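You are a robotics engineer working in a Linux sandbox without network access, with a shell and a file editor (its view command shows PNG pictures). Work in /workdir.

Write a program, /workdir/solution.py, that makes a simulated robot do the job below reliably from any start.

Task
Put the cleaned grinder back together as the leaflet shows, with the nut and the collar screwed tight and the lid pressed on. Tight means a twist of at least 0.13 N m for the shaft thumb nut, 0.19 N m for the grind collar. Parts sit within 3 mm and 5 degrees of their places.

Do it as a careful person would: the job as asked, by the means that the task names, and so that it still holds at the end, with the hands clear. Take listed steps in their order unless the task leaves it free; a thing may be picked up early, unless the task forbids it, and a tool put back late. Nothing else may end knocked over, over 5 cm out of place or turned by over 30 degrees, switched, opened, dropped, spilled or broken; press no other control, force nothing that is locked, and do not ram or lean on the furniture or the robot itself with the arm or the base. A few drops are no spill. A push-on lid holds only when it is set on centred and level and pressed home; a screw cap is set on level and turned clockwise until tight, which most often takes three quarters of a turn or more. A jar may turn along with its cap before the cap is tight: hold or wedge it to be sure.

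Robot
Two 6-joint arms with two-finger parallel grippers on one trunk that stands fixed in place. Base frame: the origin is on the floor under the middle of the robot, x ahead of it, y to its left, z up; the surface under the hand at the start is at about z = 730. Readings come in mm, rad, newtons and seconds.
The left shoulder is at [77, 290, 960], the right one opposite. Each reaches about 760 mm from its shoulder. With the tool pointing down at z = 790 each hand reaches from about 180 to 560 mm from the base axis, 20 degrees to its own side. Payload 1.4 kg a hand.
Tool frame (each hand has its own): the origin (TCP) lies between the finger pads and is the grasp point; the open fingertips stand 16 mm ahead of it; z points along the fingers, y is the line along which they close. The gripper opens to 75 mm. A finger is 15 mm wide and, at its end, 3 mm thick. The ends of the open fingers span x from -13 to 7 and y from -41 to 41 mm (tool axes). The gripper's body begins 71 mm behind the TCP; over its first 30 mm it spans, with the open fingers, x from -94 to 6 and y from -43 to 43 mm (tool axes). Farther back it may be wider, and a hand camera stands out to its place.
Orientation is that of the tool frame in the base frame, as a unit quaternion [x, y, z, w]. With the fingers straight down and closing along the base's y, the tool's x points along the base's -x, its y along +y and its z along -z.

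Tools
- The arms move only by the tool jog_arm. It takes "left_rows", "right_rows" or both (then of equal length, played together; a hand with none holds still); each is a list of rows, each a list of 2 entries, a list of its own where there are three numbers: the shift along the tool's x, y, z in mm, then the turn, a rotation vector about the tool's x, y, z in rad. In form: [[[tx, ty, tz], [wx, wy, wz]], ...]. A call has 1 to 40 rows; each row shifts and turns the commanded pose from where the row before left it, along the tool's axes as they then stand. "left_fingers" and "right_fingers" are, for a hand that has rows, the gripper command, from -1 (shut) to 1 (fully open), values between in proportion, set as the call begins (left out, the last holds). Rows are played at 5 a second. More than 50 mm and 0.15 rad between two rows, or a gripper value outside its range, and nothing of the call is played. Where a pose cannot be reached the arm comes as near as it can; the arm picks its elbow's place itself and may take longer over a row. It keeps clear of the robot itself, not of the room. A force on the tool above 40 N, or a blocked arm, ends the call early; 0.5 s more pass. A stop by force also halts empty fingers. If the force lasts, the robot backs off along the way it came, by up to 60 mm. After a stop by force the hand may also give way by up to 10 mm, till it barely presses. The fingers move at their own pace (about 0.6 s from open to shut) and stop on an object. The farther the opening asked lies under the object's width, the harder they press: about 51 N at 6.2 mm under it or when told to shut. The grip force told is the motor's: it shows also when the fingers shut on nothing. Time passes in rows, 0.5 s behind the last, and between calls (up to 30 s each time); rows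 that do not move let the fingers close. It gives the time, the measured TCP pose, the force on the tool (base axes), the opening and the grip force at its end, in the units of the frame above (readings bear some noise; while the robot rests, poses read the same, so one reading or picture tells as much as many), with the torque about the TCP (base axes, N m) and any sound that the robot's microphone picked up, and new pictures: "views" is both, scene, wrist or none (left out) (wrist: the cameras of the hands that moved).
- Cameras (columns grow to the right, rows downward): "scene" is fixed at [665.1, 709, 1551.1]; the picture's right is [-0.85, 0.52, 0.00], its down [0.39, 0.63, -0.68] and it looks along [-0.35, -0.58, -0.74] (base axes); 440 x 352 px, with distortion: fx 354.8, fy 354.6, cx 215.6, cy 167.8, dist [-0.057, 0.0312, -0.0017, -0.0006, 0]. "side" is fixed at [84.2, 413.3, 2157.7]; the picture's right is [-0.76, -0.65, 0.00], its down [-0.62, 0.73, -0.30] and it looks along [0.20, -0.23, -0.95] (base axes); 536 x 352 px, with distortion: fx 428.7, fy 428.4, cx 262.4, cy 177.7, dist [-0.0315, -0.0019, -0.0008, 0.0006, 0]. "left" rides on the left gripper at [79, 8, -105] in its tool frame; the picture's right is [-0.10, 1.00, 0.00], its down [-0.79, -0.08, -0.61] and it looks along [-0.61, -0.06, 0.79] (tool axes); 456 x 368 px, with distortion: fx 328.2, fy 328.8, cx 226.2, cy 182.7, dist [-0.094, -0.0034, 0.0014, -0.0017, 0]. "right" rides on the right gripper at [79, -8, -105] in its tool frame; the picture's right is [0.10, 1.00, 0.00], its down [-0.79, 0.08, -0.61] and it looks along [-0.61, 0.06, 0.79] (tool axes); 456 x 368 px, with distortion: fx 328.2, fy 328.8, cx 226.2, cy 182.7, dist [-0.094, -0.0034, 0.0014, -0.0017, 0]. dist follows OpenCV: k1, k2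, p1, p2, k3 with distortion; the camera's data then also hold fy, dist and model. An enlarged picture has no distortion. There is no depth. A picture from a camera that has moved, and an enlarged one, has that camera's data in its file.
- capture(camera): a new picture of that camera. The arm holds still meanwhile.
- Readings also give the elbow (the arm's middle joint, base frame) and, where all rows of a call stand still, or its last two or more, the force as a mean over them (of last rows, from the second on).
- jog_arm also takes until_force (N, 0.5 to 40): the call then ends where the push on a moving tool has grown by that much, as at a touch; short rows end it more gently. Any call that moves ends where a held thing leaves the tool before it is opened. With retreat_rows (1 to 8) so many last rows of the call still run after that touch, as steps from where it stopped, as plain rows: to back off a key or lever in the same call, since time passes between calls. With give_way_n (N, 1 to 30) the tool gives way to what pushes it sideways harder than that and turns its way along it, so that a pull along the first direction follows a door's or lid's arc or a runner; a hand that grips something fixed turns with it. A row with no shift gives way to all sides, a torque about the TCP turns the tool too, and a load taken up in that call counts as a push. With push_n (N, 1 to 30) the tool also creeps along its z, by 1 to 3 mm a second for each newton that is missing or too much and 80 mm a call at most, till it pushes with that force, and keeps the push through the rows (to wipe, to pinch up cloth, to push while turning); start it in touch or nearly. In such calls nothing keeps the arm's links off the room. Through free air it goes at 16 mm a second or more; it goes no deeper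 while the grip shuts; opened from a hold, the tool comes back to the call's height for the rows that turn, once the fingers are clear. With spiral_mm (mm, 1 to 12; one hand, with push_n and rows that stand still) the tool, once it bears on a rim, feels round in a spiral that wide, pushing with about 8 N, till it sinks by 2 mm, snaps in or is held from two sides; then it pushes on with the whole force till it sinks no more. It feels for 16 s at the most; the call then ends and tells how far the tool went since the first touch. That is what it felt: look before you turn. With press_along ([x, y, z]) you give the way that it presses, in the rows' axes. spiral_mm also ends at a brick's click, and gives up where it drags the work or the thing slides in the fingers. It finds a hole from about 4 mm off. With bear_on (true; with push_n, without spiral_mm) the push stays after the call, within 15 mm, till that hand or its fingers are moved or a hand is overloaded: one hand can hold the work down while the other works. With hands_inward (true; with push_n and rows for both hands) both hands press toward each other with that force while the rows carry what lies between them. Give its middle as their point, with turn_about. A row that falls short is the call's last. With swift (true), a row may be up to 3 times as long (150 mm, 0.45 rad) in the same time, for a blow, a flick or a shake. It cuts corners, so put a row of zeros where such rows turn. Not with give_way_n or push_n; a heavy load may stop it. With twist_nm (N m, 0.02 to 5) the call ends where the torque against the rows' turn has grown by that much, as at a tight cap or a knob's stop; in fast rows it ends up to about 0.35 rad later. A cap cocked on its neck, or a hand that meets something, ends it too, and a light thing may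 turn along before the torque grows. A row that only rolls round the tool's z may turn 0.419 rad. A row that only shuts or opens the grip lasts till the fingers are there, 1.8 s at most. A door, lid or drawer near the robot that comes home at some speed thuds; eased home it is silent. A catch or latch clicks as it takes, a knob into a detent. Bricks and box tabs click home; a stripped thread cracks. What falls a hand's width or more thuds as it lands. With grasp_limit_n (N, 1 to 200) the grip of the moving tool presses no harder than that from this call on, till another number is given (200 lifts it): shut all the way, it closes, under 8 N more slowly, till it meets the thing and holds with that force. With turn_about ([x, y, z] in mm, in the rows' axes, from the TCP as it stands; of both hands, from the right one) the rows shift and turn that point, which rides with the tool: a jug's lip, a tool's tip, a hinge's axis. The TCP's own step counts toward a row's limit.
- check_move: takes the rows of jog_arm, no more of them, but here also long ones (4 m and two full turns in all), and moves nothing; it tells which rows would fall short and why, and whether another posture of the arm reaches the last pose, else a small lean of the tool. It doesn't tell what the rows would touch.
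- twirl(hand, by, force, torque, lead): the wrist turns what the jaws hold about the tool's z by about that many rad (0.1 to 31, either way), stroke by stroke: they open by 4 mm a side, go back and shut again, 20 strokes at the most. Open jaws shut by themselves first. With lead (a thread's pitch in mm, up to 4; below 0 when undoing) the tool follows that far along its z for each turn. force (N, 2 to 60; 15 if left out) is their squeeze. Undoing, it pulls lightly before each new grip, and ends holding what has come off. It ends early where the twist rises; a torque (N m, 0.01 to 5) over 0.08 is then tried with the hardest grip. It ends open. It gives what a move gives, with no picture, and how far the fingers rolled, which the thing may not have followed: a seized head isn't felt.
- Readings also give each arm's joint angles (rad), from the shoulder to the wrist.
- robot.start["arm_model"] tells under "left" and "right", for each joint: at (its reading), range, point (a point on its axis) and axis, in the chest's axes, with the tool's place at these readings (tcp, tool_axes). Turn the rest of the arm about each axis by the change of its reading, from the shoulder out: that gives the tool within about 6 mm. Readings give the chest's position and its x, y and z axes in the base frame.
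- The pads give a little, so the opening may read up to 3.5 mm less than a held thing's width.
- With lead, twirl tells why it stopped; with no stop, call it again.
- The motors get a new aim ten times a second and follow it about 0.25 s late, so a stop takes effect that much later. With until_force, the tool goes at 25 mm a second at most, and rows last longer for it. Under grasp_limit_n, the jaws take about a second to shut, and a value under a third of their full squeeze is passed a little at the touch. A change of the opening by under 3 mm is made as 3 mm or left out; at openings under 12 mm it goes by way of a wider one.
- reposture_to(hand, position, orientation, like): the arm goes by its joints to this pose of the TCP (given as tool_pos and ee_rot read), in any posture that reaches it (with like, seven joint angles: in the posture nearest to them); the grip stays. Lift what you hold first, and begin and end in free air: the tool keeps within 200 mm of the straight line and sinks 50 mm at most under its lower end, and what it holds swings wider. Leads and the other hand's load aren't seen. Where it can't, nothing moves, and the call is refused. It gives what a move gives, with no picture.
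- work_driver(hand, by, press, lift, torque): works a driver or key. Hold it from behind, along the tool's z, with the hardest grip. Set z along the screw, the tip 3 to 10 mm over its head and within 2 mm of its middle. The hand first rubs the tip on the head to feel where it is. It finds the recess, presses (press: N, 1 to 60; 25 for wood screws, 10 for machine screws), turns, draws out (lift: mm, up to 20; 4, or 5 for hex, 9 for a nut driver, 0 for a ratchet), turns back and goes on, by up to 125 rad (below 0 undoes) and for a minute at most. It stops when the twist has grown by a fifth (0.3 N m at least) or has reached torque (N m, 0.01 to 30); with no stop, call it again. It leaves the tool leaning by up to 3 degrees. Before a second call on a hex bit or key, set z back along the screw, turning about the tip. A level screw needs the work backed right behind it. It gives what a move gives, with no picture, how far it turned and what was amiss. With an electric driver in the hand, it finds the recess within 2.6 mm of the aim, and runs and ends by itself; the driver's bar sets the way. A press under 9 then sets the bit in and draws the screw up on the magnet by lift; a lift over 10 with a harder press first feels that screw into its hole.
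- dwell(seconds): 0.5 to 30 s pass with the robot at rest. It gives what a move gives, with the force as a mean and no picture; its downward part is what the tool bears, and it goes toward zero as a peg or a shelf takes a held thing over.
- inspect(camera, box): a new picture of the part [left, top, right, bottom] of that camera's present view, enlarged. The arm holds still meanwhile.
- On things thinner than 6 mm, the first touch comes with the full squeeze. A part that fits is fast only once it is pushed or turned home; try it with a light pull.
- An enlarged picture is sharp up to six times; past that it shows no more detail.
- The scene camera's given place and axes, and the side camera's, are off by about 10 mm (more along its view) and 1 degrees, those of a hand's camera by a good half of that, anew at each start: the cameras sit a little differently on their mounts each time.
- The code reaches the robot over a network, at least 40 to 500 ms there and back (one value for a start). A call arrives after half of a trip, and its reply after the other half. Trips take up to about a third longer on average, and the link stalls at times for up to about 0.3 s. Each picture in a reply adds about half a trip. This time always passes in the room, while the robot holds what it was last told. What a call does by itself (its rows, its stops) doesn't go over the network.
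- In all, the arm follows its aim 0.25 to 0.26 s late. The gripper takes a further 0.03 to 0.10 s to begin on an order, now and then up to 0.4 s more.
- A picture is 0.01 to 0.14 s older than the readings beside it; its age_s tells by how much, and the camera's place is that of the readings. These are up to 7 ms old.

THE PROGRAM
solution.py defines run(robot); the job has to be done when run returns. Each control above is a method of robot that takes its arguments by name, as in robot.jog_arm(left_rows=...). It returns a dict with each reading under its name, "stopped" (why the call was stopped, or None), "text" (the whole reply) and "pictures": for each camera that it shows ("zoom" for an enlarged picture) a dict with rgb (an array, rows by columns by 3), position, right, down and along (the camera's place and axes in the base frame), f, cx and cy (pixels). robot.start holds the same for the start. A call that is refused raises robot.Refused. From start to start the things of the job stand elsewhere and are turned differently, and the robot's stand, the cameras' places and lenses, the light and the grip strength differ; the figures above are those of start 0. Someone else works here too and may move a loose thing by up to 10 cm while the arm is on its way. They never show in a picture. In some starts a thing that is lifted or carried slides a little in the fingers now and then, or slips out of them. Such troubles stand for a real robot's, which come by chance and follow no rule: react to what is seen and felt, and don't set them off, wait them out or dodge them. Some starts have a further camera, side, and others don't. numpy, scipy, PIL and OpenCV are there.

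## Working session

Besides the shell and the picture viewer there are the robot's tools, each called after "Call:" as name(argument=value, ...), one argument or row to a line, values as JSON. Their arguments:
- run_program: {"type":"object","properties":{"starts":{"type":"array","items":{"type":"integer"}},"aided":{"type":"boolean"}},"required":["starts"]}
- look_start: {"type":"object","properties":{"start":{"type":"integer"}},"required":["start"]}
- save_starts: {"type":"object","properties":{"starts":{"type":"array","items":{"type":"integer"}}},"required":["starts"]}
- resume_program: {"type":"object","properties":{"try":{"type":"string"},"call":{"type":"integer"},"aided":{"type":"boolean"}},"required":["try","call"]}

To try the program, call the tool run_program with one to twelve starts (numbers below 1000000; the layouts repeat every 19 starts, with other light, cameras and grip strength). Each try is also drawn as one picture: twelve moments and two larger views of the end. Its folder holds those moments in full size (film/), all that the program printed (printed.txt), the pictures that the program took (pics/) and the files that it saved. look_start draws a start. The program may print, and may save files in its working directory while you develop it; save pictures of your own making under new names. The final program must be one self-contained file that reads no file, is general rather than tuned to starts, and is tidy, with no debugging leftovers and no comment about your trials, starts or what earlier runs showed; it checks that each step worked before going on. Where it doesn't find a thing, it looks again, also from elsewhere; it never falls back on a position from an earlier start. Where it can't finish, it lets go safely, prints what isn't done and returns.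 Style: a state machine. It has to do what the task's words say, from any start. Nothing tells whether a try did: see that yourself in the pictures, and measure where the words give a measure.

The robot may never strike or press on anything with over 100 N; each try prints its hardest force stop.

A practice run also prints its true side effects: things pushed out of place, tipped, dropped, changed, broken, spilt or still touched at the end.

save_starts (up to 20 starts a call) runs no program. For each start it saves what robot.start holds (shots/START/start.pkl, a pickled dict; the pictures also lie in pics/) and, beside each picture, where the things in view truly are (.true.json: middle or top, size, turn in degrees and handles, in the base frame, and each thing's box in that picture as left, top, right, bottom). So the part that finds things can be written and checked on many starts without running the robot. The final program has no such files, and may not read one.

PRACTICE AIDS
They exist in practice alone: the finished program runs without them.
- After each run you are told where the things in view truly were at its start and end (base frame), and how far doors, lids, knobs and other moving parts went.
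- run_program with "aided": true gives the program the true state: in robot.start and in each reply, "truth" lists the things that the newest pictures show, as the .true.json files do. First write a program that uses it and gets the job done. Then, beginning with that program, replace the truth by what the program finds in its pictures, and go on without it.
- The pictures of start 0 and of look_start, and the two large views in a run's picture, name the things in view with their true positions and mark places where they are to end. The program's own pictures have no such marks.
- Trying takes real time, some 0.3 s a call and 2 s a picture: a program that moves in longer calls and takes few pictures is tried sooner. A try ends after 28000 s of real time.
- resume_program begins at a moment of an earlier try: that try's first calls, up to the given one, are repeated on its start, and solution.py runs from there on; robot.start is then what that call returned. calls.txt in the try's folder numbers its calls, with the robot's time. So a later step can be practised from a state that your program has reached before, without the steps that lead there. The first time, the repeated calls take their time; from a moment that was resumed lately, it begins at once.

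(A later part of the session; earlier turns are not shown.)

```bash
cd /workdir; cat src/f_arm.py src/g_room.py
```

```text
# ---------------------------------------------------------------- the arms

class Setback(Exception):
    """A step did not work out; the state machine decides what to do next."""


def probes(shape):
    """Points on a shape's edges, as balls without size."""
    points = shape.points[::max(1, len(shape.points) // 150)]
    return np.c_[points, np.zeros(len(points))]


def moved(frame, balls):
    return np.c_[apply(frame, balls[:, :3]), balls[:, 3]]


class Arm:
    """One arm: where its hand truly is, and how it is moved.

    `q` are the joint angles as read.  The errors between them and the true pose are the stand's
    shift and turn, an offset for each joint, the sag of four joints, and a drift for the rest.
    """

    DRIFT = np.array([0.8, 0.8, 0.8, 0.002, 0.002, 0.002])
    ERRORS = np.r_[8, 8, 5, 0.015, 0.015, 0.01, 0.002, 0.01, 0.01, 0.05, 0.05, 0.05, 5e-4, 5e-4, 0.005, 0.006, DRIFT]
    SAG = (0.0006, 0.0003, 0.006, 0.015)
    STIFFNESS = np.array([80, 80, 80, 10, 10, 10])
    MASSES = np.array([1.47, 0.98, 0.47, 0.4, 0.7])
    LAG = np.array([2, 4, 5, 3, 3, 3]) * 1e-3
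    WIND_UP = np.array([24, 48, 36, 36, 36, 36]) * 1e-3
    GIRTH = [45] * 10 + [55, 48]
    RUN_UP = 22.0

    def __init__(self, robot, side, belief):
        self.robot, self.side, self.belief = robot, side, belief
        self.chain = Chain(robot.start["arm_model"][side], np.round(robot.start["chest position"]))
        self.span = belief.add(np.r_[np.zeros(12), self.SAG, np.zeros(6)], self.ERRORS)
        self.told = self.aim = self.told_in(robot.start)
        self.adrift, self.load, self.play, self.bias, self.played = True, None, 0.0, np.zeros(3), 0
        self.read(robot.start)
        belief.constrain(self.jacobian()[:3], apply(inverse(self.frame), self.told[:3, 3]), [5] * 3)
        outward = np.sign(self.chain.base[1])
        self.home = hand_down(self.chain.base * (1, 1, 0) + (300, 130 * outward, 1000), 0.4 * outward, 15 * DEG)
        self.lens = robot.start["pictures"][side]
        mount = inverse(self.told) @ camera_frame(self.lens)
        self.camera = Thing(belief, "camera", mount, (3.6, 3.6, 7.7, 0.007, 0.007, 0.007), self)
        self.fingers = Thing(belief, "fingers", np.eye(4), (0.1, 0.1, 0.1, 0.002, 0.002, 0.002), self)

    def told_in(self, reply):
        return pose(Rotation.from_quat(reply[f"{self.side}_ee_rot"]).as_matrix(), reply[f"{self.side}_tool_pos"])

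    def read(self, reply):
        self.angles = reply[f"{self.side}_joint angles"]
        self.gap = float(reply[f"{self.side}_finger_gap"])
        self.torque = np.array(reply[f"{self.side}_wrist_torque"])
        self.note(self.told_in(reply))

    def note(self, told):
        distance, angle = gap_between(self.told, told)
        if distance + 250 * angle > 0.3:
            self.belief.fade(slice(self.span.stop - 6, self.span.stop),
                             math.exp(-(distance + 250 * angle + 2) / 120), self.DRIFT)
        self.told = told
        self.q, aimed = self.chain.solve(told), self.chain.solve(self.aim)
        if self.q is None:
            self.q = np.array(self.angles)[Chain.JOINTS]
        if aimed is not None and not self.adrift:
            self.play = -0.002 * np.clip((aimed[0] - self.q[0]) / 0.003, -1, 1)

    # The error model

    def weights(self, q):
        """Torques of gravity on the four joints that sag."""
        points, axes, tool = self.chain.links(q)
        wrist = apply(tool, self.chain.wrist)
        centres = np.array([(points[1] + points[2]) / 2, 0.55 * points[2] + 0.45 * points[3],
                            (points[3] + wrist) / 2, wrist, apply(tool, (-44, 0, -100))])
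        arms = [self.MASSES[j - 1:] @ (centres[j - 1:] - points[j]) for j in range(1, 5)]
        return (np.cross(arms, -9.81e-3 * UP) * axes[1:5]).sum(axis=1)

    def bend(self, q):
        errors = self.belief.mean[self.span]
        return errors[6:12] + np.r_[self.play, errors[12:16] * self.weights(q), 0]

    def ends(self):
        """The errors before and behind the joints, as poses."""
        errors, base = self.belief.mean[self.span], self.chain.base
        return shift(*base) @ twist(errors[:6]) @ shift(*-base), twist(errors[16:])

    def frame_at(self, q):
        stand, drift = self.ends()
        return stand @ self.chain.forward(q + self.bend(q)) @ drift

    @property
    def frame(self):
        return self.frame_at(self.q)

    def joints_for(self, frame):
        """The readings at which the hand truly has this pose; None out of reach."""
        stand, drift = self.ends()
        true = self.chain.solve(inverse(stand) @ frame @ inverse(drift))
        return None if true is None else true - self.bend(true - self.belief.mean[self.span][6:12])

    def jacobian(self):
        points, axes, tool = self.chain.links(self.q + self.bend(self.q))
        joints = adjoint(inverse(tool)) @ np.c_[np.cross(points, axes), axes].T
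        result = np.zeros((6, len(self.belief.mean)))
        result[:, self.span] = np.c_[adjoint(inverse(tool) @ shift(*self.chain.base)), joints,
                                     joints[:, 1:5] * self.weights(self.q), np.eye(6)]
        return result

    def balls(self, q, gap=None, frame=None):
        """The arm as balls (x, y, z, radius): coarse and as read, or, given a gap, with the true hand in detail."""
        points, _, tool = self.chain.links(q)
        frame = tool if gap is None else frame
        links = np.vstack([np.linspace(points[1], points[2], 6), np.linspace(points[2], points[3], 6)[1:], points[4]])
        hand = COARSE_HAND if gap is None else hand_balls(round(gap))
        return np.vstack([np.c_[links, self.GIRTH], moved(frame, hand)])

    def load_balls(self):
        return moved(self.load.local, probes(self.load.shape)) if self.load else None

    # Moving

    def rows(self, aims):
        """Rows of jog_arm through these commanded poses, and the pose after each."""
        rows, poses = [], [self.aim]
        for aim in aims:
            start = poses[-1]
            distance, angle = gap_between(start, aim)
            count = max(1, math.ceil(distance / 48), math.ceil(angle / 0.145))
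            for k in range(count):
                poses.append(between(start, aim, (k + 1) / count))
                step = untwist(inverse(poses[-2]) @ poses[-1])
                rows.append([step[:3].tolist(), step[3:].tolist()])
        return rows, poses[1:]

    def jog(self, aims, gap=None, **options):
        """Play commanded poses.  Returns the last reply; `adrift` tells that the aim is no longer known."""
        rows, poses = self.rows(aims)
        self.played += len(rows)
        if gap is not None:
            options[f"{self.side}_fingers"] = float(np.clip(gap / 37.5 - 1, -1, 1))
        for i in range(0, len(rows), 40):
            reply = self.robot.jog_arm(**{f"{self.side}_rows": rows[i:i + 40]}, **options)
            cut_short = bool(reply["stopped"]) or "out of reach" in reply["text"]
            self.aim = poses[:i + 40][-1]
            self.adrift = self.adrift or cut_short or "push_n" in options
            self.read(reply)
            if cut_short or "push_n" in options:
                self.aim = self.told
                break
        return reply

    def follow(self, path, gap=None, **options):
        """Play joint angles; a move that is cut short is a setback."""
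        reply = self.jog([self.chain.forward(q) for q in path], gap, **options)
        if reply["stopped"] or "out of reach" in reply["text"]:
            raise Setback(f"the {self.side} arm was stopped: {reply['stopped'] or 'out of reach'}")

    def paced(self, path):
        """A closely spaced path thinned to rows as long as allowed, slowing toward both ends."""
        path = np.vstack([self.q, path])
        poses = [self.chain.forward(q) for q in path]
        lengths = np.cumsum([0] + [max(np.divide(gap_between(a, b), (46, 0.14))) for a, b in zip(poses, poses[1:])])
        marks = np.cumsum(np.r_[0.5, np.ones(math.ceil(lengths[-1] + 0.1) - 1), 0.4, 0.15, 0])
        return np.array([np.interp(marks * lengths[-1] / marks[-1], lengths, joint) for joint in path.T]).T

    def objection(self, path):
        """Why the robot would not go through these joint angles; empty if it would."""
        poses = [self.aim] + [self.chain.forward(q) for q in path[::math.ceil(len(path) / 40)]]
        steps = [untwist(inverse(a) @ b) for a, b in zip(poses, poses[1:])]
        try:
            reply = self.robot.check_move(**{f"{self.side}_rows": [[s[:3].tolist(), s[3:].tolist()] for s in steps]})
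        except self.robot.Refused:
            return ""
        return reply.get(f"{self.side} hand would fall short") or ""

    def regain(self):
        """In free air: make sure of the commanded pose, which is lost at a stop and creeps over many rows."""
        if self.adrift or self.played > 150:
            self.aim = self.told if self.adrift else self.aim
            try:
                self.read(self.robot.reposture_to(
                    hand=self.side, position=self.aim[:3, 3].tolist(), like=list(self.angles),
                    orientation=Rotation.from_matrix(self.aim[:3, :3]).as_quat().tolist()))
                self.adrift, self.played = False, 0
            except self.robot.Refused:
                pass

    def grip(self, gap, force=200):
        self.jog([self.aim], gap, grasp_limit_n=force)

    def line(self, goal, way, heights):
        """Joint angles for poses that lie back from a goal by these heights."""
        path = [self.joints_for(shift(*(np.asarray(way) * height)) @ goal) for height in heights]
        if min(self.chain.slack(q) for q in path) < 0:
            raise Setback(f"the {self.side} arm cannot reach there")

    def glide(self, goal, way, gain, **options):
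        """Come in to a pose against the direction `way`, with each joint turning one way so that its lag repeats.

        What the hand misses by is made up for in the next glide.
        """
        shares = np.array([0.5, 1, 1, 0.7, 0.4, 0.15, 0, 0, 0])
        path = self.line(shift(*self.bias) @ goal, way, self.RUN_UP * np.array([0.7, 1, 1, 0.85, 0.7, 0.5, 0.3, 0.12, 0]))
        signs = np.where(path[-1] - path[1] > -2e-3, 1, -1)
        extra = signs * np.maximum(self.WIND_UP - signs * (path[-1] - path[1]), 0)
        back = (self.frame[:3, 3] - goal[:3, 3]) @ way
        out = self.line(goal, way, np.arange(back + 8, 6, 8)) if back < -2 else []
        self.follow([*out, *(path - shares[:, None] * extra + signs * self.LAG)], **options)
        self.bias = self.bias + gain * np.clip(goal[:3, 3] - self.frame[:3, 3], -4, 4)

    def advance(self, goal, step=3.0, **options):
        """Go straight on to a pose near by, keeping the lag that the joints have."""
        count = math.ceil(gap_between(self.frame, goal)[0] / step)
        offset = goal[:3, 3] - self.frame[:3, 3]
        path = self.line(self.frame, offset, np.arange(count + 1) / count)
        self.follow(path[1:] - path[0] + self.chain.solve(self.aim), **options)

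    def settle(self, goal, within):
        """Go on to a pose near by, and nudge the hand till it is there along its own x and z."""
        for _ in range(4):
            self.advance(goal, 4)
            if norm(apply(inverse(self.frame), goal[:3, 3]) * (1, 0.4, 1)) < within:
                break

    def line_up(self, goal, way, height, within, look=lambda: None, **options):
        """Come to rest at a height over goal(), at most `within` to its side, with the joints ready to go on."""
        looked = None
        for gain in (0.8, 0.5, 0.4, 0.4):
            self.glide(shift(*(height * way)) @ goal(), way, gain, **options)
            if looked is None or gap_between(looked, self.frame)[0] > 3:
                looked = self.frame
                look()
            if norm(np.cross(goal()[:3, 3] - self.frame[:3, 3], way)) < within:
                break
            within *= 1.25

    def slide(self, offset, step=10.0, gap=None, **options):
        """Move straight by an offset in the base frame."""
        count = math.ceil(norm(offset) / step)
        path = self.line(self.frame, offset, np.arange(1, count + 1) / count)
        self.follow(path + self.LAG * np.clip((path[-1] - self.q) / 0.01, -1, 1), gap, **options)

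    def withdraw(self, way, length):
        """Move away in a direction, drawing the hand back as well where the reach is short."""
        for back in (0, 0.7, 2, 10):
            offset = length * unit(way - back * self.frame[:3, 2])
            if self.chain.slack(self.joints_for(shift(*offset) @ self.frame)) > 0:
                return self.slide(offset)

    def wiggle(self, goal, radius):
        """Lean toward a goal while circling ever wider about its upright, and come back to it."""
        shares = np.r_[np.linspace(0.3, 1, 18), np.linspace(1, 0, 9), 0]
        angles = np.arange(len(shares)) * 0.8
        offsets = radius * shares[:, None] * np.c_[np.cos(angles), np.sin(angles), 0 * angles]
        self.follow([self.line(goal, offset, [1])[0] for offset in offsets])

    def lean(self, point, force):
        """How far the joints are told to go on so that a point of the hand presses with a force."""
        points, axes, _ = self.chain.links(self.q)
        torques = (np.cross(apply(self.told, point) - points, force) * axes).sum(axis=1) / 1000
        return torques * (1 / self.STIFFNESS + np.r_[0, self.SAG, 0])


# ---------------------------------------------------------------- keeping clear

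class Room:
    """What one arm has to keep clear of: the table, the things, the robot's trunk and the other arm."""

    MARGIN = 14.0

    def __init__(self, arm, placed, other=None):
        """`placed` are (shape, pose) pairs, `other` the balls of the other arm."""
        self.arm, self.other = arm, other
        self.solids = [(shape, inverse(frame)) for shape, frame in placed]
        self.centres = np.array([apply(frame, (shape.low + shape.high) / 2) for shape, frame in placed]).reshape(-1, 3)
        self.radii = np.array([norm(shape.high - shape.low) / 2 for shape, _ in placed])

    def around(self, balls, cap=MARGIN):
        """The least distance from the balls to the table and the things."""
        least = min(cap, (balls[:, 2] - balls[:, 3]).min() - TABLE)
        apart = cdist(self.centres, balls[:, :3]) - balls[:, 3] - self.radii[:, None]
        for i in np.nonzero((apart < least).any(axis=1))[0]:
            (shape, back), near = self.solids[i], balls[apart[i] < max(least, 0)]
            if len(near):
                distance = shape.distance(apply(back, near[:, :3]), max(least, 0) + near[:, 3].max() + 1)
                least = min(least, (distance - near[:, 3]).min())
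        return float(least)

    def from_robot(self, q):
        """The least distance from the robot's stand and from the other arm."""
        balls = self.arm.balls(q)[6:]
        least = (SHAPES["trunk"].distance(balls[:, :3], 120) - balls[:, 3]).min() + 6
        if self.other is not None:
            least = min(least, (cdist(balls[:, :3], self.other[:, :3]) - balls[:, 3:] - self.other[:, 3]).min())
        return float(least)

    def clearance(self, q, gap, load=None, cap=MARGIN, frame=None):
        """The room round the arm at these joint angles; `load` are the balls of what it holds."""
        frame = self.arm.frame_at(q) if frame is None else frame
        balls = self.arm.balls(q, gap, frame)
        if load is not None:
            balls = np.vstack([balls, moved(frame, load)])
        return min(self.around(balls, cap), self.from_robot(q))

    def at(self, frame, gap, load=None, cap=MARGIN, slack=0.04):
        """The room round the arm with the hand at a pose; far below zero out of reach."""
        q = self.arm.joints_for(frame)
        return self.clearance(q, gap, load, cap, frame) if self.arm.chain.slack(q) > slack else -100.0

    def routes(self, goal, gap, load=None):
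        """Clear ways from where the arm is to a goal, as closely spaced joint angles; the plainest first."""
        chain, start = self.arm.chain, self.arm.q
        ends = [(chain.forward(q)[:3, 3], self.clearance(q, gap, load)) for q in (start, goal)]

        def steps(a, b):
            return np.linspace(a, b, 2 + int(np.abs((b - a) * (30, 30, 25, 17, 14, 10)).max()))[1:]

        def free(q):
            place = chain.forward(q)[:3, 3]
            need = min([self.MARGIN] + [room + 0.15 * norm(place - end) for end, room in ends]) - 1.5
            return chain.slack(q) > 0 and self.clearance(q, gap, load) >= need

        def raised(q, by):
            if not by:
                return q
            tool = chain.forward(q)
            inward = unit(np.r_[(chain.base - tool[:3, 3])[:2], 0])
            tries = [chain.solve(shift(*(by * (UP + k * inward))) @ tool) for k in (0, 0.4, 0.8)]
            return next((q for q in tries if chain.slack(q) > 0.02), q - by / 450 * np.array([0, 1, 0, 0, 0, 0]))

        rises = sorted(itertools.product((0, 40, 90, 150, 220, 290), repeat=2), key=sum)
        ways = itertools.chain(
            ([raised(start, a), raised(goal, b)] for a, b in rises),
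            ([raised(start, a), raised((start + goal) / 2, 150) + RANDOM.normal(0, 0.3, 6), raised(goal, b)]
             for a, b in RANDOM.choice((0, 40, 90, 150), (80, 2))))
        tested = {}
        for way in ways:
            legs = [(a, b) for a, b in zip([start, *way], [*way, goal]) if a is not b]
            for a, b in legs:
                key = a.tobytes() + b.tobytes()
                if key not in tested:
                    tested[key] = all(free(q) for q in RANDOM.permutation(steps(a, b)))
                if not tested[key]:
                    break
            else:
                yield np.vstack([steps(a, b) for a, b in legs])
```

```bash
cd /workdir; cat src/h_bench.py
```

```text
# ---------------------------------------------------------------- the bench: looking and travelling

class Bench:
    """Both arms, the things on the table, and what the hand cameras tell about them."""

    SHARPEST = 6.5

    def __init__(self, robot):
        self.robot, self.belief = robot, Belief()
        self.arms = [Arm(robot, side, self.belief) for side in ("left", "right")]
        self.things = []
        for arm in self.arms:
            self.calibrate(arm, robot.start["pictures"][arm.side])

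    def other(self, arm):
        return self.arms[1 - self.arms.index(arm)]

    def add(self, kind, frame, spread):
        self.things.append(Thing(self.belief, kind, frame, spread))
        return self.things[-1]

    def room(self, arm, skip=(), also=(), alone=False):
        other = self.other(arm)
        placed = [(thing.shape, thing.frame) for thing in self.things if thing is not arm.load and thing not in skip]
        return Room(arm, placed + list(also), None if alone else other.balls(other.q))

    def go(self, arm, frame, gap=None):
        """Bring the hand to a pose through free air.  Tells whether there was a way."""
        arm.regain()
        goal, room = arm.joints_for(frame), self.room(arm)
        if arm.chain.slack(goal) < 0:
            raise Setback(f"the {arm.side} arm cannot reach there")
        for path in itertools.islice(room.routes(goal, max(gap or 0, arm.gap), arm.load_balls()), 0, 24, 3):
            path = arm.paced(path)
            if min(room.from_robot(q) for q in path) > 32 or not arm.objection(path):
                arm.bias = np.zeros(3)
                arm.follow(path, gap)
                return True
        return False

    def park(self, arm):
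        return gap_between(arm.frame, arm.home)[0] > 30 and self.go(arm, arm.home)

    def travel(self, arm, frame, gap=None):
        """Bring the hand to a pose; the other arm makes way if it has to."""
        goal = arm.joints_for(frame)
        if goal is not None and self.room(arm).from_robot(goal) < min(30, self.room(arm, alone=True).from_robot(goal)):
            self.park(self.other(arm))
        if not (self.go(arm, frame, gap) or self.park(self.other(arm)) and self.go(arm, frame, gap)):
            raise Setback(f"no clear way for the {arm.side} arm")

    # Pictures

    def snap(self, arm, points=None, spare=0.0):
        """A picture from a hand, enlarged so that it just holds these points with some millimetres to spare."""
        lens = arm.lens
        size, middle = np.array(lens["rgb"].shape[1::-1]), np.array([lens["cx"], lens["cy"]])
        box = np.r_[0, 0, size]
        if points is not None:
            local = apply(inverse(arm.camera.frame), points)
            depth = max(float(np.median(local[:, 2])), 50.0)
            flat = np.clip(local[:, :2] / np.maximum(local[:, 2:], 20), -0.8, 0.8)
            uv = middle + lens["f"] * flat * (1 + lens["dist"][0] * (flat ** 2).sum(axis=1, keepdims=True))
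            low, high = uv.min(axis=0) - spare * lens["f"] / depth, uv.max(axis=0) + spare * lens["f"] / depth
            low, high = np.clip(low, 0, size), np.clip(high, 0, size)
            half = size / 2 * min(1, max(((high - low) / size).max(), lens["f"] / depth / self.SHARPEST, 1 / 6))
            centre = np.clip((low + high) / 2, half, size - half)
            box = np.r_[centre - half, centre + half]
        picture = self.robot.inspect(camera=arm.side, box=np.round(box).astype(int).tolist())["pictures"]["zoom"]
        arm.note(camera_frame(picture) @ inverse(arm.camera.anchor))
        return View(picture, arm.camera.frame)

    def covers(self, but=None, hands=None):
        """What may hide a thing, as (shape, pose, margin)."""
        things = [(thing.shape, thing.frame, 0.3) for thing in self.things if thing is not but and thing.kind != "board"]
        hands = [(hand_shape(round(arm.gap)), arm.frame, 0.8) for arm in (self.arms if hands is None else hands)]
        return things + hands + [(SHAPES["trunk"], np.eye(4), 2.0)]

    def fit(self, view, camera, thing, shape=None, covers=None, least=0.45):
        """Find a thing near where it is expected and take that in.  Returns the fit, or None."""
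        view.frame = camera.frame
        shape, frame = shape or thing.shape, thing.frame
        covers = self.covers(thing) if covers is None else covers
        points = view.edges(shape, frame, covers)[0]
        if len(points) < 12:
            return None
        centre, size = points.mean(axis=0), 2 * norm(points.std(axis=0))
        ray = centre - apply(inverse(frame), view.eye)
        noise = variance([0.1] * 3 + [0.001 + 0.25 / size] * 3, centre)
        noise[:3, :3] += np.outer(ray, ray) * (0.003 if thing.kind in ("body", "fingers") else 0.004 + 0.2 / size) ** 2
        frame, cov = thing.apparent(ray), self.belief.doubt(thing, camera, ray) + noise
        there = adjoint(shift(*-centre))[:3]
        there, along = there @ cov @ there.T, unit(ray)
        across = np.eye(3) - np.outer(along, along)
        reach, depth = 3 * math.sqrt(np.linalg.eigvalsh(across @ there @ across)[-1]), math.sqrt(along @ there @ along)
        depths = (0, -1.3 * depth, 1.3 * depth) if depth * size * view.scale(frame[:3, 3]) ** 2 > 4 * view.f else (0,)
        guesses = [frame @ shift(*(along * d)) @ turn for d in depths
                   for turn in variants(shape, cov, centre * (0, 0, 1) if shape.period < TURN else centre)]
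        starts = [frame]
        if reach * view.scale(apply(frame, centre)) > 4 or len(guesses) > 1:
            guesses = [guesses[i] for i in RANDOM.permutation(len(guesses))[:150]]
            starts += search(view, shape, guesses, reach, covers, keep=3 + len(guesses) // 15)
        stiffness = np.linalg.inv(cov)
        fits = [refine(view, shape, start, stiffness, frame, covers) for start in starts]
        misses = [untwist(inverse(frame) @ fit.frame) for fit in fits]
        merits = [fit.score - 0.004 * miss @ stiffness @ miss for fit, miss in zip(fits, misses)]
        best = fits[int(np.argmax(merits))]
        if max(merits) < least:
            return None
        self.belief.observe(thing, camera, ray, inverse(view.frame) @ best.frame, best.info, noise)
        return best

    def calibrate(self, arm, picture):
        """Learn where the camera sits from the fingers that it sees."""
        return self.fit(View(picture), arm.camera, arm.fingers, hand_shape(round(arm.gap, 1)), ())

    def sight(self, arm, things, points=None, spare=6.0):
        """Look at things, and tell for each whether it was found."""
        if points is None:
            points = np.vstack([apply(thing.frame, thing.shape.points) for thing in things])
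        spread = max(math.sqrt(np.diag(self.belief.doubt(thing, arm.camera))[:3].max()) for thing in things)
        view = self.snap(arm, points, spare + 2.5 * spread)
        return [self.fit(view, arm.camera, thing) for thing in things]

    def showing(self, points, eye, but=None, hands=()):
        """The share of these points that no thing and none of these hands hides from a place."""
        hidden = np.zeros(len(points), bool)
        for shape, frame, margin in self.covers(but, hands):
            back = inverse(frame)
            hidden[~hidden] = shape.hides(apply(back, points[~hidden]), apply(back, eye), margin)
        return 1 - hidden.mean()

    def in_sight(self, arm, thing):
        """Whether enough of a thing should show to a hand's camera."""
        points = apply(thing.frame, probes(thing.shape)[::3, :3])
        local = apply(inverse(arm.camera.frame), points)
        inside = (np.abs(local[:, :2]) < local[:, 2:] * (0.66, 0.53)).all(axis=1)
        return inside.mean() > 0.5 and inside.mean() * self.showing(points[inside], arm.camera.frame[:3, 3], thing, self.arms) > 0.35

    def viewpoint(self, arm, point, distances, merit, pitches=(15, 0, 30, 42, -15), apart=24):
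        """The best clear pose with the camera on a point, a little below the fingertips; merit(eye) is 0 to 1."""
        room, radial = self.room(arm), heading(point - arm.chain.base)
        choices = sorted((0.12 * i + 0.04 * k + 0.1 * abs(yaw), distance, pitch, radial + yaw)
                         for i, distance in enumerate(distances) for k, pitch in enumerate(pitches)
                         for yaw in np.arange(-90, 91, 15) * DEG)
        best, most = None, -0.3
        for cost, distance, pitch, yaw in choices:
            if 1 - cost <= most:
                break
            frame = hand_down(point, yaw, pitch * DEG) @ shift(*-apply(arm.camera.local, distance * unit((0, -0.2, 1))))
            if room.at(frame, arm.gap, arm.load_balls(), 25) >= 24 and room.from_robot(arm.joints_for(frame)) > apart:
                worth = merit(apply(frame, arm.camera.local[:3, 3]))
                if worth > 0.2 and worth - cost > most:
                    best, most = frame, worth - cost
        return best

    def visit(self, arm, thing, distances=(190, 250, 330)):
        """Go where a thing shows well, and look at it."""
        points = apply(thing.frame, probes(thing.shape)[::4, :3])
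        frame = self.viewpoint(arm, thing.middle, distances, lambda eye: self.showing(points, eye, thing))
        if frame is None:
            return None
        self.travel(arm, frame)
        return self.sight(arm, [thing])[0]
```

```bash
cd /workdir; cat src/i_skills.py src/j_fasten.py
```

```text
# ---------------------------------------------------------------- taking and seating parts

@dataclass
class Recipe:
    """How a part is held and where it belongs, in the grinder body's frame."""

    width: float
    pads: tuple
    seat: tuple
    guide: float
    drop: float = 1.0
    force: float = 200
    turns: int = 24
    rest: float = 0.0
    wall: float = 0.0


RECIPES = {
    "cup": Recipe(53, (48, 52), (89.9, 0, 24), 3, force=25, wall=24.6),
    "chute": Recipe(21.5, (33, 30, 36), (84.7, 0, 89.4), 14, turns=1),
    "sweeper": Recipe(17.2, (9.6, 10.4, 11.2), (0, 0, 130), 44, 15),
    "cone": Recipe(30, (6, 8, 10), (0, 0, 142), 32, 10),
    "spacer": Recipe(16, (2.5, 4, 5), (0, 0, 159), 15, 6),
    "nut": Recipe(18, (6, 8), (0, 0, 163), 11, rest=7.2),
    "spring": Recipe(9, (12.7,), (35, 0, 130), 9.2, 6, 20),
    "carrier": Recipe(58, (20, 21.5), (0, 0, 134.8), 15.2, 4, turns=3),
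    "ring": Recipe(47, (17.5, 19), (0, 0, 141.7), 17.1, 7),
    "collar": Recipe(57, (36, 40), (0, 0, 138.6), 11.4, rest=8),
    "guard": Recipe(12.4, (22, 26), (0, 0, 164.8), 18.8, 8),
    "hopper": Recipe(57, (26, 30), (0, 0, 176.6), 7),
    "bellows": Recipe(56, (26, 30), (0, 0, 206.6), 6, force=10),
    "lid": Recipe(57, (12.5, 14), (0, 0, 237.6), 7),
}
CHUTE_GRIP, WALL_GRIP = -14.0, 4.0


class Lost(Setback):
    """A thing is not where it was."""

    def __init__(self, thing):
        super().__init__(f"the {thing.kind} is not where it was")
        self.thing = thing


@dataclass
class Grasp:
    """A way to take a part: the hand's pose in the part's frame, and how far the fingers open for it."""

    arm: Arm
    local: np.ndarray
    width: float
    opening: float
    cost: float


def way_out(frame):
    """The direction nearest to straight up in which open fingers leave what is between them."""
    return unit(UP - frame[2, 1] * frame[:3, 1])


class Fitter(Bench):
    """The hands' skills."""

    HOVER = 45.0

    def seats(self, part):
        """The poses, in the body's frame, in which a part is in its place."""
        recipe = RECIPES[part.kind]
        places = [recipe.seat]
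        if part.kind == "spring":
            places = [apply(spin(z=slot), recipe.seat) for slot in SLOTS]
            others = [thing.local[:3, 3] for thing in self.things if thing.holder is self.body and thing is not part]
            places = [place for place in places if all(norm(place - other) > 10 for other in others)]
        first = SLOTS[0] if part.kind == "carrier" else 0
        return [shift(*place) @ spin(z=first + k * TURN / recipe.turns) for place in places for k in range(recipe.turns)]

    def best_seat(self, arm, part, local, width, room, need):
        """For a hand that holds a part so: (cost, seat, height of letting go), or None without the room needed."""
        recipe, body = RECIPES[part.kind], self.body.frame
        choices = []
        for seat in self.seats(part):
            q = arm.joints_for(body @ seat @ local)
            if arm.chain.slack(q) > 0.05:
                choices.append((0.5 * abs(q[5]) + 0.5 * abs(q[4] - math.pi / 2), len(choices), seat))
        best = None
        for cost, _, seat in sorted(choices):
            if best and cost > best[0] - 0.3:
                break
            for drop in recipe.rest + np.arange(0, recipe.drop + 0.1, max(1, recipe.drop / 5)):
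                heights = (drop, drop + 8, recipe.guide + 4)
                space = min(room.at(body @ seat @ shift(z=h) @ local, width + 5, cap=3) for h in heights)
                if space < -recipe.drop - 1:
                    break
                total = cost + 0.3 * (3 - space) + 2 * max(0, 1 - space) + 0.05 * drop
                if space > need and (not best or total < best[0]):
                    if room.at(body @ seat @ shift(z=recipe.guide + 8 + arm.RUN_UP) @ local, width + 5) > 7:
                        best = total, seat, drop
                if space >= 3:
                    break
        return best

    def grasps(self, arm, part):
        """Ways of taking a part that the arm can reach, as (cost, key, pose in the part's frame, width), cheapest first."""
        recipe, frame, found = RECIPES[part.kind], part.frame, []
        along = CHUTE_GRIP if part.kind == "chute" else 0
        yaws = (0, math.pi) if part.kind == "chute" else np.arange(24) * TURN / 24
        sides = {0, recipe.wall, -recipe.wall}
        for (k, pad), side, yaw, pitch in itertools.product(enumerate(recipe.pads), sides, yaws, range(-45, 70, 5)):
            local = shift(x=along) @ spin(z=yaw) @ hand_down((0, side, pad), 0, pitch * DEG) @ shift(*-PAD)
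            if (frame @ local)[2, 2] < -0.45:
                q = arm.joints_for(frame @ local)
                slack = arm.chain.slack(q)
                if slack > 0.05:
                    cost = 0.5 * k + bool(side) + abs(pitch - 15) / 25 + 0.3 * abs(q[5]) + 4 * max(0, 0.2 - slack)
                    key = pad, side, pitch, round(wrap(yaw, TURN / recipe.turns), 2)
                    found.append((cost, key, local, WALL_GRIP if side else recipe.width))
        return sorted(found, key=lambda item: item[0])

    def permitted(self, room, goal):
        """Near its stand the robot itself is asked whether the hand may come down to a pose."""
        path = room.arm.line(goal, way_out(goal), (self.HOVER, 20, -2))
        return min(map(room.from_robot, path)) > 22 or "robot's body" not in room.arm.objection(path)

    def plan_grasp(self, part, arms, onward):
        """The best way to take a part; onward(arm, local, width) is the cost of what follows, None if it cannot be done."""
        frame, best = part.frame, None
        for arm in arms:
            room, costs = self.room(arm, alone=True), {}
            for cost, key, local, width in self.grasps(arm, part):
                if best and cost > best.cost - 0.5:
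                    break
                if key in costs and costs[key] is None:
                    continue
                goal = frame @ local
                for extra, spare in ((0, 14), (0.5, 7)):
                    opening = min(75, width + spare)
                    space = room.at(goal, opening, cap=4)
                    if space > 0.5:
                        space = min(space, *(room.at(shift(*(h * way_out(goal))) @ goal, opening, cap=4)
                                             for h in (10, 25, self.HOVER, self.HOVER + 10)))
                    if space > 0.5:
                        if key not in costs:
                            costs[key] = onward(arm, local, width)
                        if costs[key] is not None:
                            total = cost + extra + 0.25 * (4 - space) + costs[key]
                            if (not best or total < best.cost) and self.permitted(room, goal):
                                best = Grasp(arm, local, width, opening, total)
                    if space > 1.5 or space < -6:
                        break
        return best

    def plan_for_seat(self, part, arms=None):
        rooms = {arm: self.room(arm, [part], alone=True) for arm in self.arms}

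        def onward(arm, local, width):
            best = self.best_seat(arm, part, local, width, rooms[arm], 0.7)
            return best and best[0]

        return self.plan_grasp(part, arms or self.arms, onward)

    def take(self, part, plan):
        """Pick a part up from where it lies; plan(arms) gives the grasp.  Returns the arm that holds it."""
        recipe, grasp = RECIPES[part.kind], plan(self.arms)
        for look in range(3):
            if not grasp:
                raise Setback(f"no way to take the {part.kind}")
            arm, goal = grasp.arm, part.frame @ grasp.local
            hover = shift(*(self.HOVER * way_out(goal))) @ goal
            distance, angle = gap_between(arm.frame, hover)
            if look and distance < 12 and angle < 0.1:
                break
            self.travel(arm, hover, grasp.opening)
            if self.in_sight(arm, part) and not self.sight(arm, [part])[0]:
                raise Lost(part)
            grasp = plan([arm])
        goal = part.frame @ grasp.local
        way = way_out(goal)
        clear = (apply(part.frame, part.shape.points) @ way).max() - apply(goal, PAD) @ way + 9
        arm.line_up(lambda: part.frame @ grasp.local, way, clear, 0.7 + 0.02 * grasp.width,
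                    lambda: grasp.width < 25 and self.in_sight(arm, part) and self.sight(arm, [part]), gap=grasp.opening)
        arm.settle(part.frame @ grasp.local, 1.0 + 0.02 * grasp.width)
        arm.grip(0, recipe.force)
        if abs(arm.gap - grasp.width + 1) > min(4, 0.6 * grasp.width):
            raise Setback(f"the fingers missed the {part.kind}")
        self.hold(arm, part, grasp)
        arm.slide(30 * way)
        return arm

    def hold(self, arm, part, grasp):
        """The fingers have shut on a part: it has come to their middle."""
        arm.load = part
        axis = np.array([CHUTE_GRIP if part.kind == "chute" else 0, 0, apply(grasp.local, PAD)[2]])
        unsure = angle_between(part.frame[:3, 2], UP) > 0.1 or grasp.width == WALL_GRIP
        part.hand_over(arm, (0.4, 0.4, 0.3, 0.03, 0.03, 0.06) * np.array(3 if unsure else 1), axis)
        across = np.r_[part.local[1, :3], 0, 0, 0]
        self.belief.rewrite(part.span, np.eye(len(self.belief.mean))[part.span], 9 * np.outer(across, across))
        jacobian = np.array([part.local[1, :3] @ adjoint(shift(*-axis))[:3], np.r_[0, 0, 0, np.cross(UP, across[:3])]])
        miss = apply(inverse(grasp.local), axis)[1] - apply(part.local, axis)[1], -part.local[1, 2]
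        self.belief.constrain(jacobian @ part.jacobian_from(arm), np.array(miss), (0.2 + 0.6 * unsure, 0.02))

    def see_held(self, arm, part):
        """Look at a held part and the body; it is sought more widely if it has slid in the fingers."""
        if not self.compare(arm, part):
            part.loosen((2.5, 2.5, 3, 0.2, 0.2, 0.3), apply(inverse(part.local), PAD))
            if not self.compare(arm, part):
                raise Setback(f"the {part.kind} is not in the fingers as it was")

    def post_watcher(self, arm, part):
        """Bring the other hand's camera where it sees a held part from the side.  Returns that arm, or None."""
        watcher, middle = self.other(arm), part.middle
        points = apply(part.frame, probes(part.shape)[::3, :3])

        def merit(eye):
            angle = angle_between(eye - middle, arm.camera.frame[:3, 3] - middle)
            return min(1, 1.25 * self.showing(points, eye, part, [arm])) ** 1.5 * min(1, math.sin(angle) / 0.75)

        local = apply(inverse(watcher.camera.frame), middle)
        if (150 < local[2] < 340 and angle_between(local, (0, -0.2, 1)) < 0.25 and merit(watcher.camera.frame[:3, 3]) > 0.7
                and self.room(watcher).from_robot(watcher.q) > 30):
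            return watcher
        frame = self.viewpoint(watcher, middle, (250, 300, 350), merit, (25, 35, 12, 45), 45)
        return watcher if frame is not None and self.go(watcher, frame, 75) else None

    def compare(self, arm, part):
        """Look at a part and the body in one picture.  Tells whether the part was found."""
        seat = apply(self.body.frame, RECIPES[part.kind].seat if part.kind in ("cup", "chute") else (0, 0, 135))
        around = seat + 42 * np.array([(1, 0, 0), (-1, 0, 0), (0, 1, 0), (0, -1, 0), (0, 0, -0.4)])
        return self.sight(arm, [self.body, part], np.vstack([apply(part.frame, part.shape.points), around]), 3)[1]

    def offset(self, part, seat):
        """A part's place relative to a seat, and its tilt."""
        relative = inverse(self.body.frame @ seat) @ part.frame
        return relative[:3, 3], angle_between(relative[:3, 2], UP)

    def insert(self, arm, part):
        """Bring a held part down into its place, or onto its thread.  Returns the seat."""
        recipe, clear = RECIPES[part.kind], RECIPES[part.kind].guide + 3
        way = self.body.frame[:3, 2]

        def goal():
            return self.body.frame @ seat @ inverse(part.local)

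        for look in range(3):
            best = self.best_seat(arm, part, inverse(part.local), arm.gap + 1, self.room(arm, alone=True), -1.2)
            if not best:
                raise Setback(f"the {part.kind} cannot be seated as it is held")
            _, seat, drop = best
            hover = shift(*((clear + arm.RUN_UP) * way)) @ goal()
            distance, angle = gap_between(arm.frame, hover)
            if look and distance < 12 and angle < 0.1:
                break
            self.travel(arm, hover)
            self.see_held(arm, part)
        watcher = self.post_watcher(arm, part)

        def look():
            return [self.compare(camera, part) for camera in (arm, watcher) if camera]

        def height():
            return self.offset(part, seat)[0][2]

        for _ in range(4):
            arm.line_up(goal, way, clear, 0.8, look)
            for level, radius in ((max(recipe.guide - 5, drop), min(4, 0.3 * recipe.width)), (drop, 2.5)):
                aim = shift(*((level - 2) * way)) @ goal()
                if height() > level - 1:
                    arm.advance(aim, 2 if level > recipe.guide - 6 else 4)
                if height() > level + 1:
                    arm.wiggle(shift(*(-2 * way)) @ aim, radius)
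                if height() > level + 1.5:
                    break
            part.loosen((0.5, 0.5, 1, 0.04, 0.04, 0.03), apply(inverse(part.local), PAD))
            look()
            if height() < recipe.rest + recipe.drop + 1.5:
                return seat
        raise Setback(f"the {part.kind} does not go in")

    def let_go(self, arm, way, rise):
        arm.grip(max(arm.gap + 6, 13))
        arm.load = None
        arm.withdraw(way, rise)


# ---------------------------------------------------------------- screwing and pressing

@dataclass
class Thread:
    """A thread's lead, the grip that turns it, and the wrist's extra lag when it is tight."""

    lead: float
    force: float
    lag: float


THREADS = {"nut": Thread(1.25, 200, 1.2 * DEG), "collar": Thread(1.5, 35, 2.6 * DEG)}
TIP = np.array([5.0, 0.0, 16.0])


def longest_run(flags):
    """First and last index of the longest stretch of true flags; None if there is none."""
    runs = [list(group) for flag, group in itertools.groupby(range(len(flags)), flags.__getitem__) if flag]
    return max(((run[0], run[-1]) for run in runs), key=lambda ends: ends[1] - ends[0], default=None)


class Fastener(Fitter):
    """Turning and pressing along the shaft, with a hand that may have to lean to get there."""

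    def on_shaft(self, part, local, angle, height):
        """The pose of a hand that holds a part so, at an angle and a height over its seat."""
        return self.body.frame @ shift(*RECIPES[part.kind].seat) @ shift(z=height) @ spin(z=angle) @ local

    def stroke_ends(self, arm, part, local, heights):
        """The angles from and to which a hand can turn a part clockwise; None if it cannot."""
        room, opening = self.room(arm, [part], alone=True), RECIPES[part.kind].width + 10
        radial = heading(-apply(inverse(self.body.frame), arm.chain.base)) - heading(local[:3, 1]) + TURN / 4
        angles = radial + np.linspace(1.2, -1.2, 21)
        run = longest_run([all(room.at(self.on_shaft(part, local, angle, height), opening, cap=2, slack=0.07) > 1
                               for height in heights) for angle in angles])
        return run and (angles[run[0]], angles[run[1]])

    def turn(self, arm, part, local, angles, heights, **options):
        """Swing the hand about the shaft from one angle and height to another."""
        shares = np.linspace(0, 1, 2 + int(abs(angles[1] - angles[0]) / 0.135))
        path = [arm.joints_for(shift(*arm.bias) @ self.on_shaft(part, local, np.interp(share, (0, 1), angles),
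                                                                np.interp(share, (0, 1), heights)))
                for share in np.r_[shares[1:-1], 1 - 0.3 * shares[1], 1]]
        if min(map(arm.chain.slack, path)) < 0:
            raise Setback(f"the {arm.side} arm cannot turn the {part.kind}")
        if min(map(self.room(arm).from_robot, path)) < 30:
            self.park(self.other(arm))
        arm.jog([arm.chain.forward(q) for q in path], **options)

    def lag(self, arm):
        """How far the hand trails a clockwise turn about the shaft."""
        return float(rotvec(arm.told @ inverse(arm.aim)) @ self.body.frame[:3, 2])

    def plan_strokes(self, part):
        """The arm, its hold and the ends of its strokes for screwing a part on."""
        recipe, choices = RECIPES[part.kind], []
        for arm in self.arms:
            for pitch in range(5, 55, 5):
                local = hand_down((0, 0, recipe.pads[0]), 0, pitch * DEG) @ shift(*-PAD)
                ends = self.stroke_ends(arm, part, local, (0, recipe.rest, recipe.rest + 15 + Arm.RUN_UP))
                if ends and ends[0] - ends[1] > 0.5:
                    choices.append((ends[0] - ends[1] - pitch / 25, len(choices), arm, local, ends))
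                    if ends[0] - ends[1] > 2:
                        break
        if not choices:
            raise Setback(f"no hand can turn the {part.kind}")
        return max(choices)[2:]

    def stroke(self, arm, part, local, ends, height, easy):
        """Grip a part, turn it clockwise and let go.  The first bit of the turn tells whether it is tight already.

        `easy` collects the lags of those first bits.  Returns the angle reached, and whether it was tight.
        """
        recipe, thread = RECIPES[part.kind], THREADS[part.kind]
        sink = 4 if height > recipe.rest - 0.6 else 0
        arm.grip(0, thread.force)
        if abs(arm.gap - recipe.width + 1) > 4:
            raise Setback(f"the fingers missed the {part.kind}")
        pieces = math.ceil((ends[0] - ends[1]) / 0.6) if height < 1.2 * thread.lead else 1
        marks = np.r_[ends[0], np.linspace(ends[0] - 0.18, ends[1], pieces + 1)]
        heights = np.maximum(height - thread.lead * (ends[0] - marks) / TURN, 0) - sink * (marks < ends[0])
        for k in range(len(marks) - 1):
            self.turn(arm, part, local, marks[k:k + 2], heights[k:k + 2])
            hard = not arm.adrift and self.lag(arm) > min(np.median(easy), 1.5 * DEG) + thread.lag
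            if k == 0 and not hard:
                easy.append(self.lag(arm))
            if hard or arm.adrift:
                break
        if sink and not arm.adrift:
            self.turn(arm, part, local, marks[[k + 1, k + 1]], (height, height))
        arm.grip(recipe.width + 10)
        return marks[k + 1], hard and k == 0

    def screw(self, part):
        """Screw a part on, stroke by stroke, till the wrist is wound up against it twice running."""
        recipe, thread = RECIPES[part.kind], THREADS[part.kind]
        arm, local, ends = self.plan_strokes(part)
        seat, way = shift(*recipe.seat), self.body.frame[:3, 2]

        def height():
            return max(self.offset(part, seat)[0][2], 0)

        def start():
            return self.on_shaft(part, local, ends[0], height())

        self.travel(arm, shift(*((15 + arm.RUN_UP) * way)) @ start(), recipe.width + 10)
        arm.line_up(start, way, 15, 1.2, lambda: self.compare(arm, part))
        arm.settle(start(), 1.5)
        easy, turned, looked, tight = [0.8 * DEG], 0.0, 0.0, 0
        while turned < (recipe.rest / thread.lead + 3) * TURN:
            reached, hard = self.stroke(arm, part, local, ends, height(), easy)
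            tight = tight + 1 if hard else 0
            if tight == 2:
                return arm.withdraw(way, 35)
            turned += ends[0] - reached
            lower = max(height() - thread.lead * (ends[0] - reached) / TURN, 0)
            part.put(self.body.frame @ seat @ shift(z=lower), (0.2, 0.2, 0.7, 0.01, 0.01, 1), self.body)
            arm.regain()
            now = wrap(heading((inverse(self.body.frame) @ arm.frame @ inverse(local))[:3, 0]) - reached) + reached
            self.turn(arm, part, local, (now, ends[0]), (lower, lower))
            if turned - looked > 0.9 * TURN:
                looked = turned
                if not self.compare(arm, part):
                    raise Lost(part)
            for _ in range(4):
                miss = start()[:3, 3] - arm.frame[:3, 3]
                arm.bias = np.clip(arm.bias + 0.6 * miss, -10, 10)
                if norm(miss) < 2:
                    break
                self.turn(arm, part, local, (ends[0], ends[0]), (height(), height()))
        raise Setback(f"the {part.kind} does not get tight")

    def press(self, part, force):
        """Press on the middle of a part's top with the shut fingertips."""
        way, choices = self.body.frame[:3, 2], []
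        top = apply(part.local, (0, 0, part.shape.high[2]))
        for arm, pitch in itertools.product(self.arms, np.arange(5, 65, 5) * DEG):
            local = hand_down(top, heading(-apply(inverse(self.body.frame), arm.chain.base)), pitch) @ shift(*-TIP)
            room = self.room(arm, [part], alone=True)
            if all(room.at(shift(*(h * way)) @ self.body.frame @ local, 0, slack=0.1) > 3 for h in (-5, 10 + arm.RUN_UP)):
                choices.append((pitch, len(choices), arm, local))
        if not choices:
            raise Setback(f"no hand can press the {part.kind}")
        _, _, arm, local = min(choices)
        self.travel(arm, shift(*((10 + arm.RUN_UP) * way)) @ self.body.frame @ local, 0)
        arm.line_up(lambda: self.body.frame @ local, way, 10, 1.5, lambda: self.compare(arm, part))
        arm.advance(shift(*(-3 * way)) @ self.body.frame @ local)
        touch, lean = arm.chain.solve(arm.aim), arm.lean(TIP, -force * way)
        shares = np.linspace(0, 1, 13)[1:]
        reply = arm.jog([arm.chain.forward(touch + share * lean) for share in np.r_[shares, 1, 1, 1]])
        if not arm.adrift:
            arm.follow([touch + share * lean for share in 1 - shares])
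        arm.slide(30 * way)
        return reply
```

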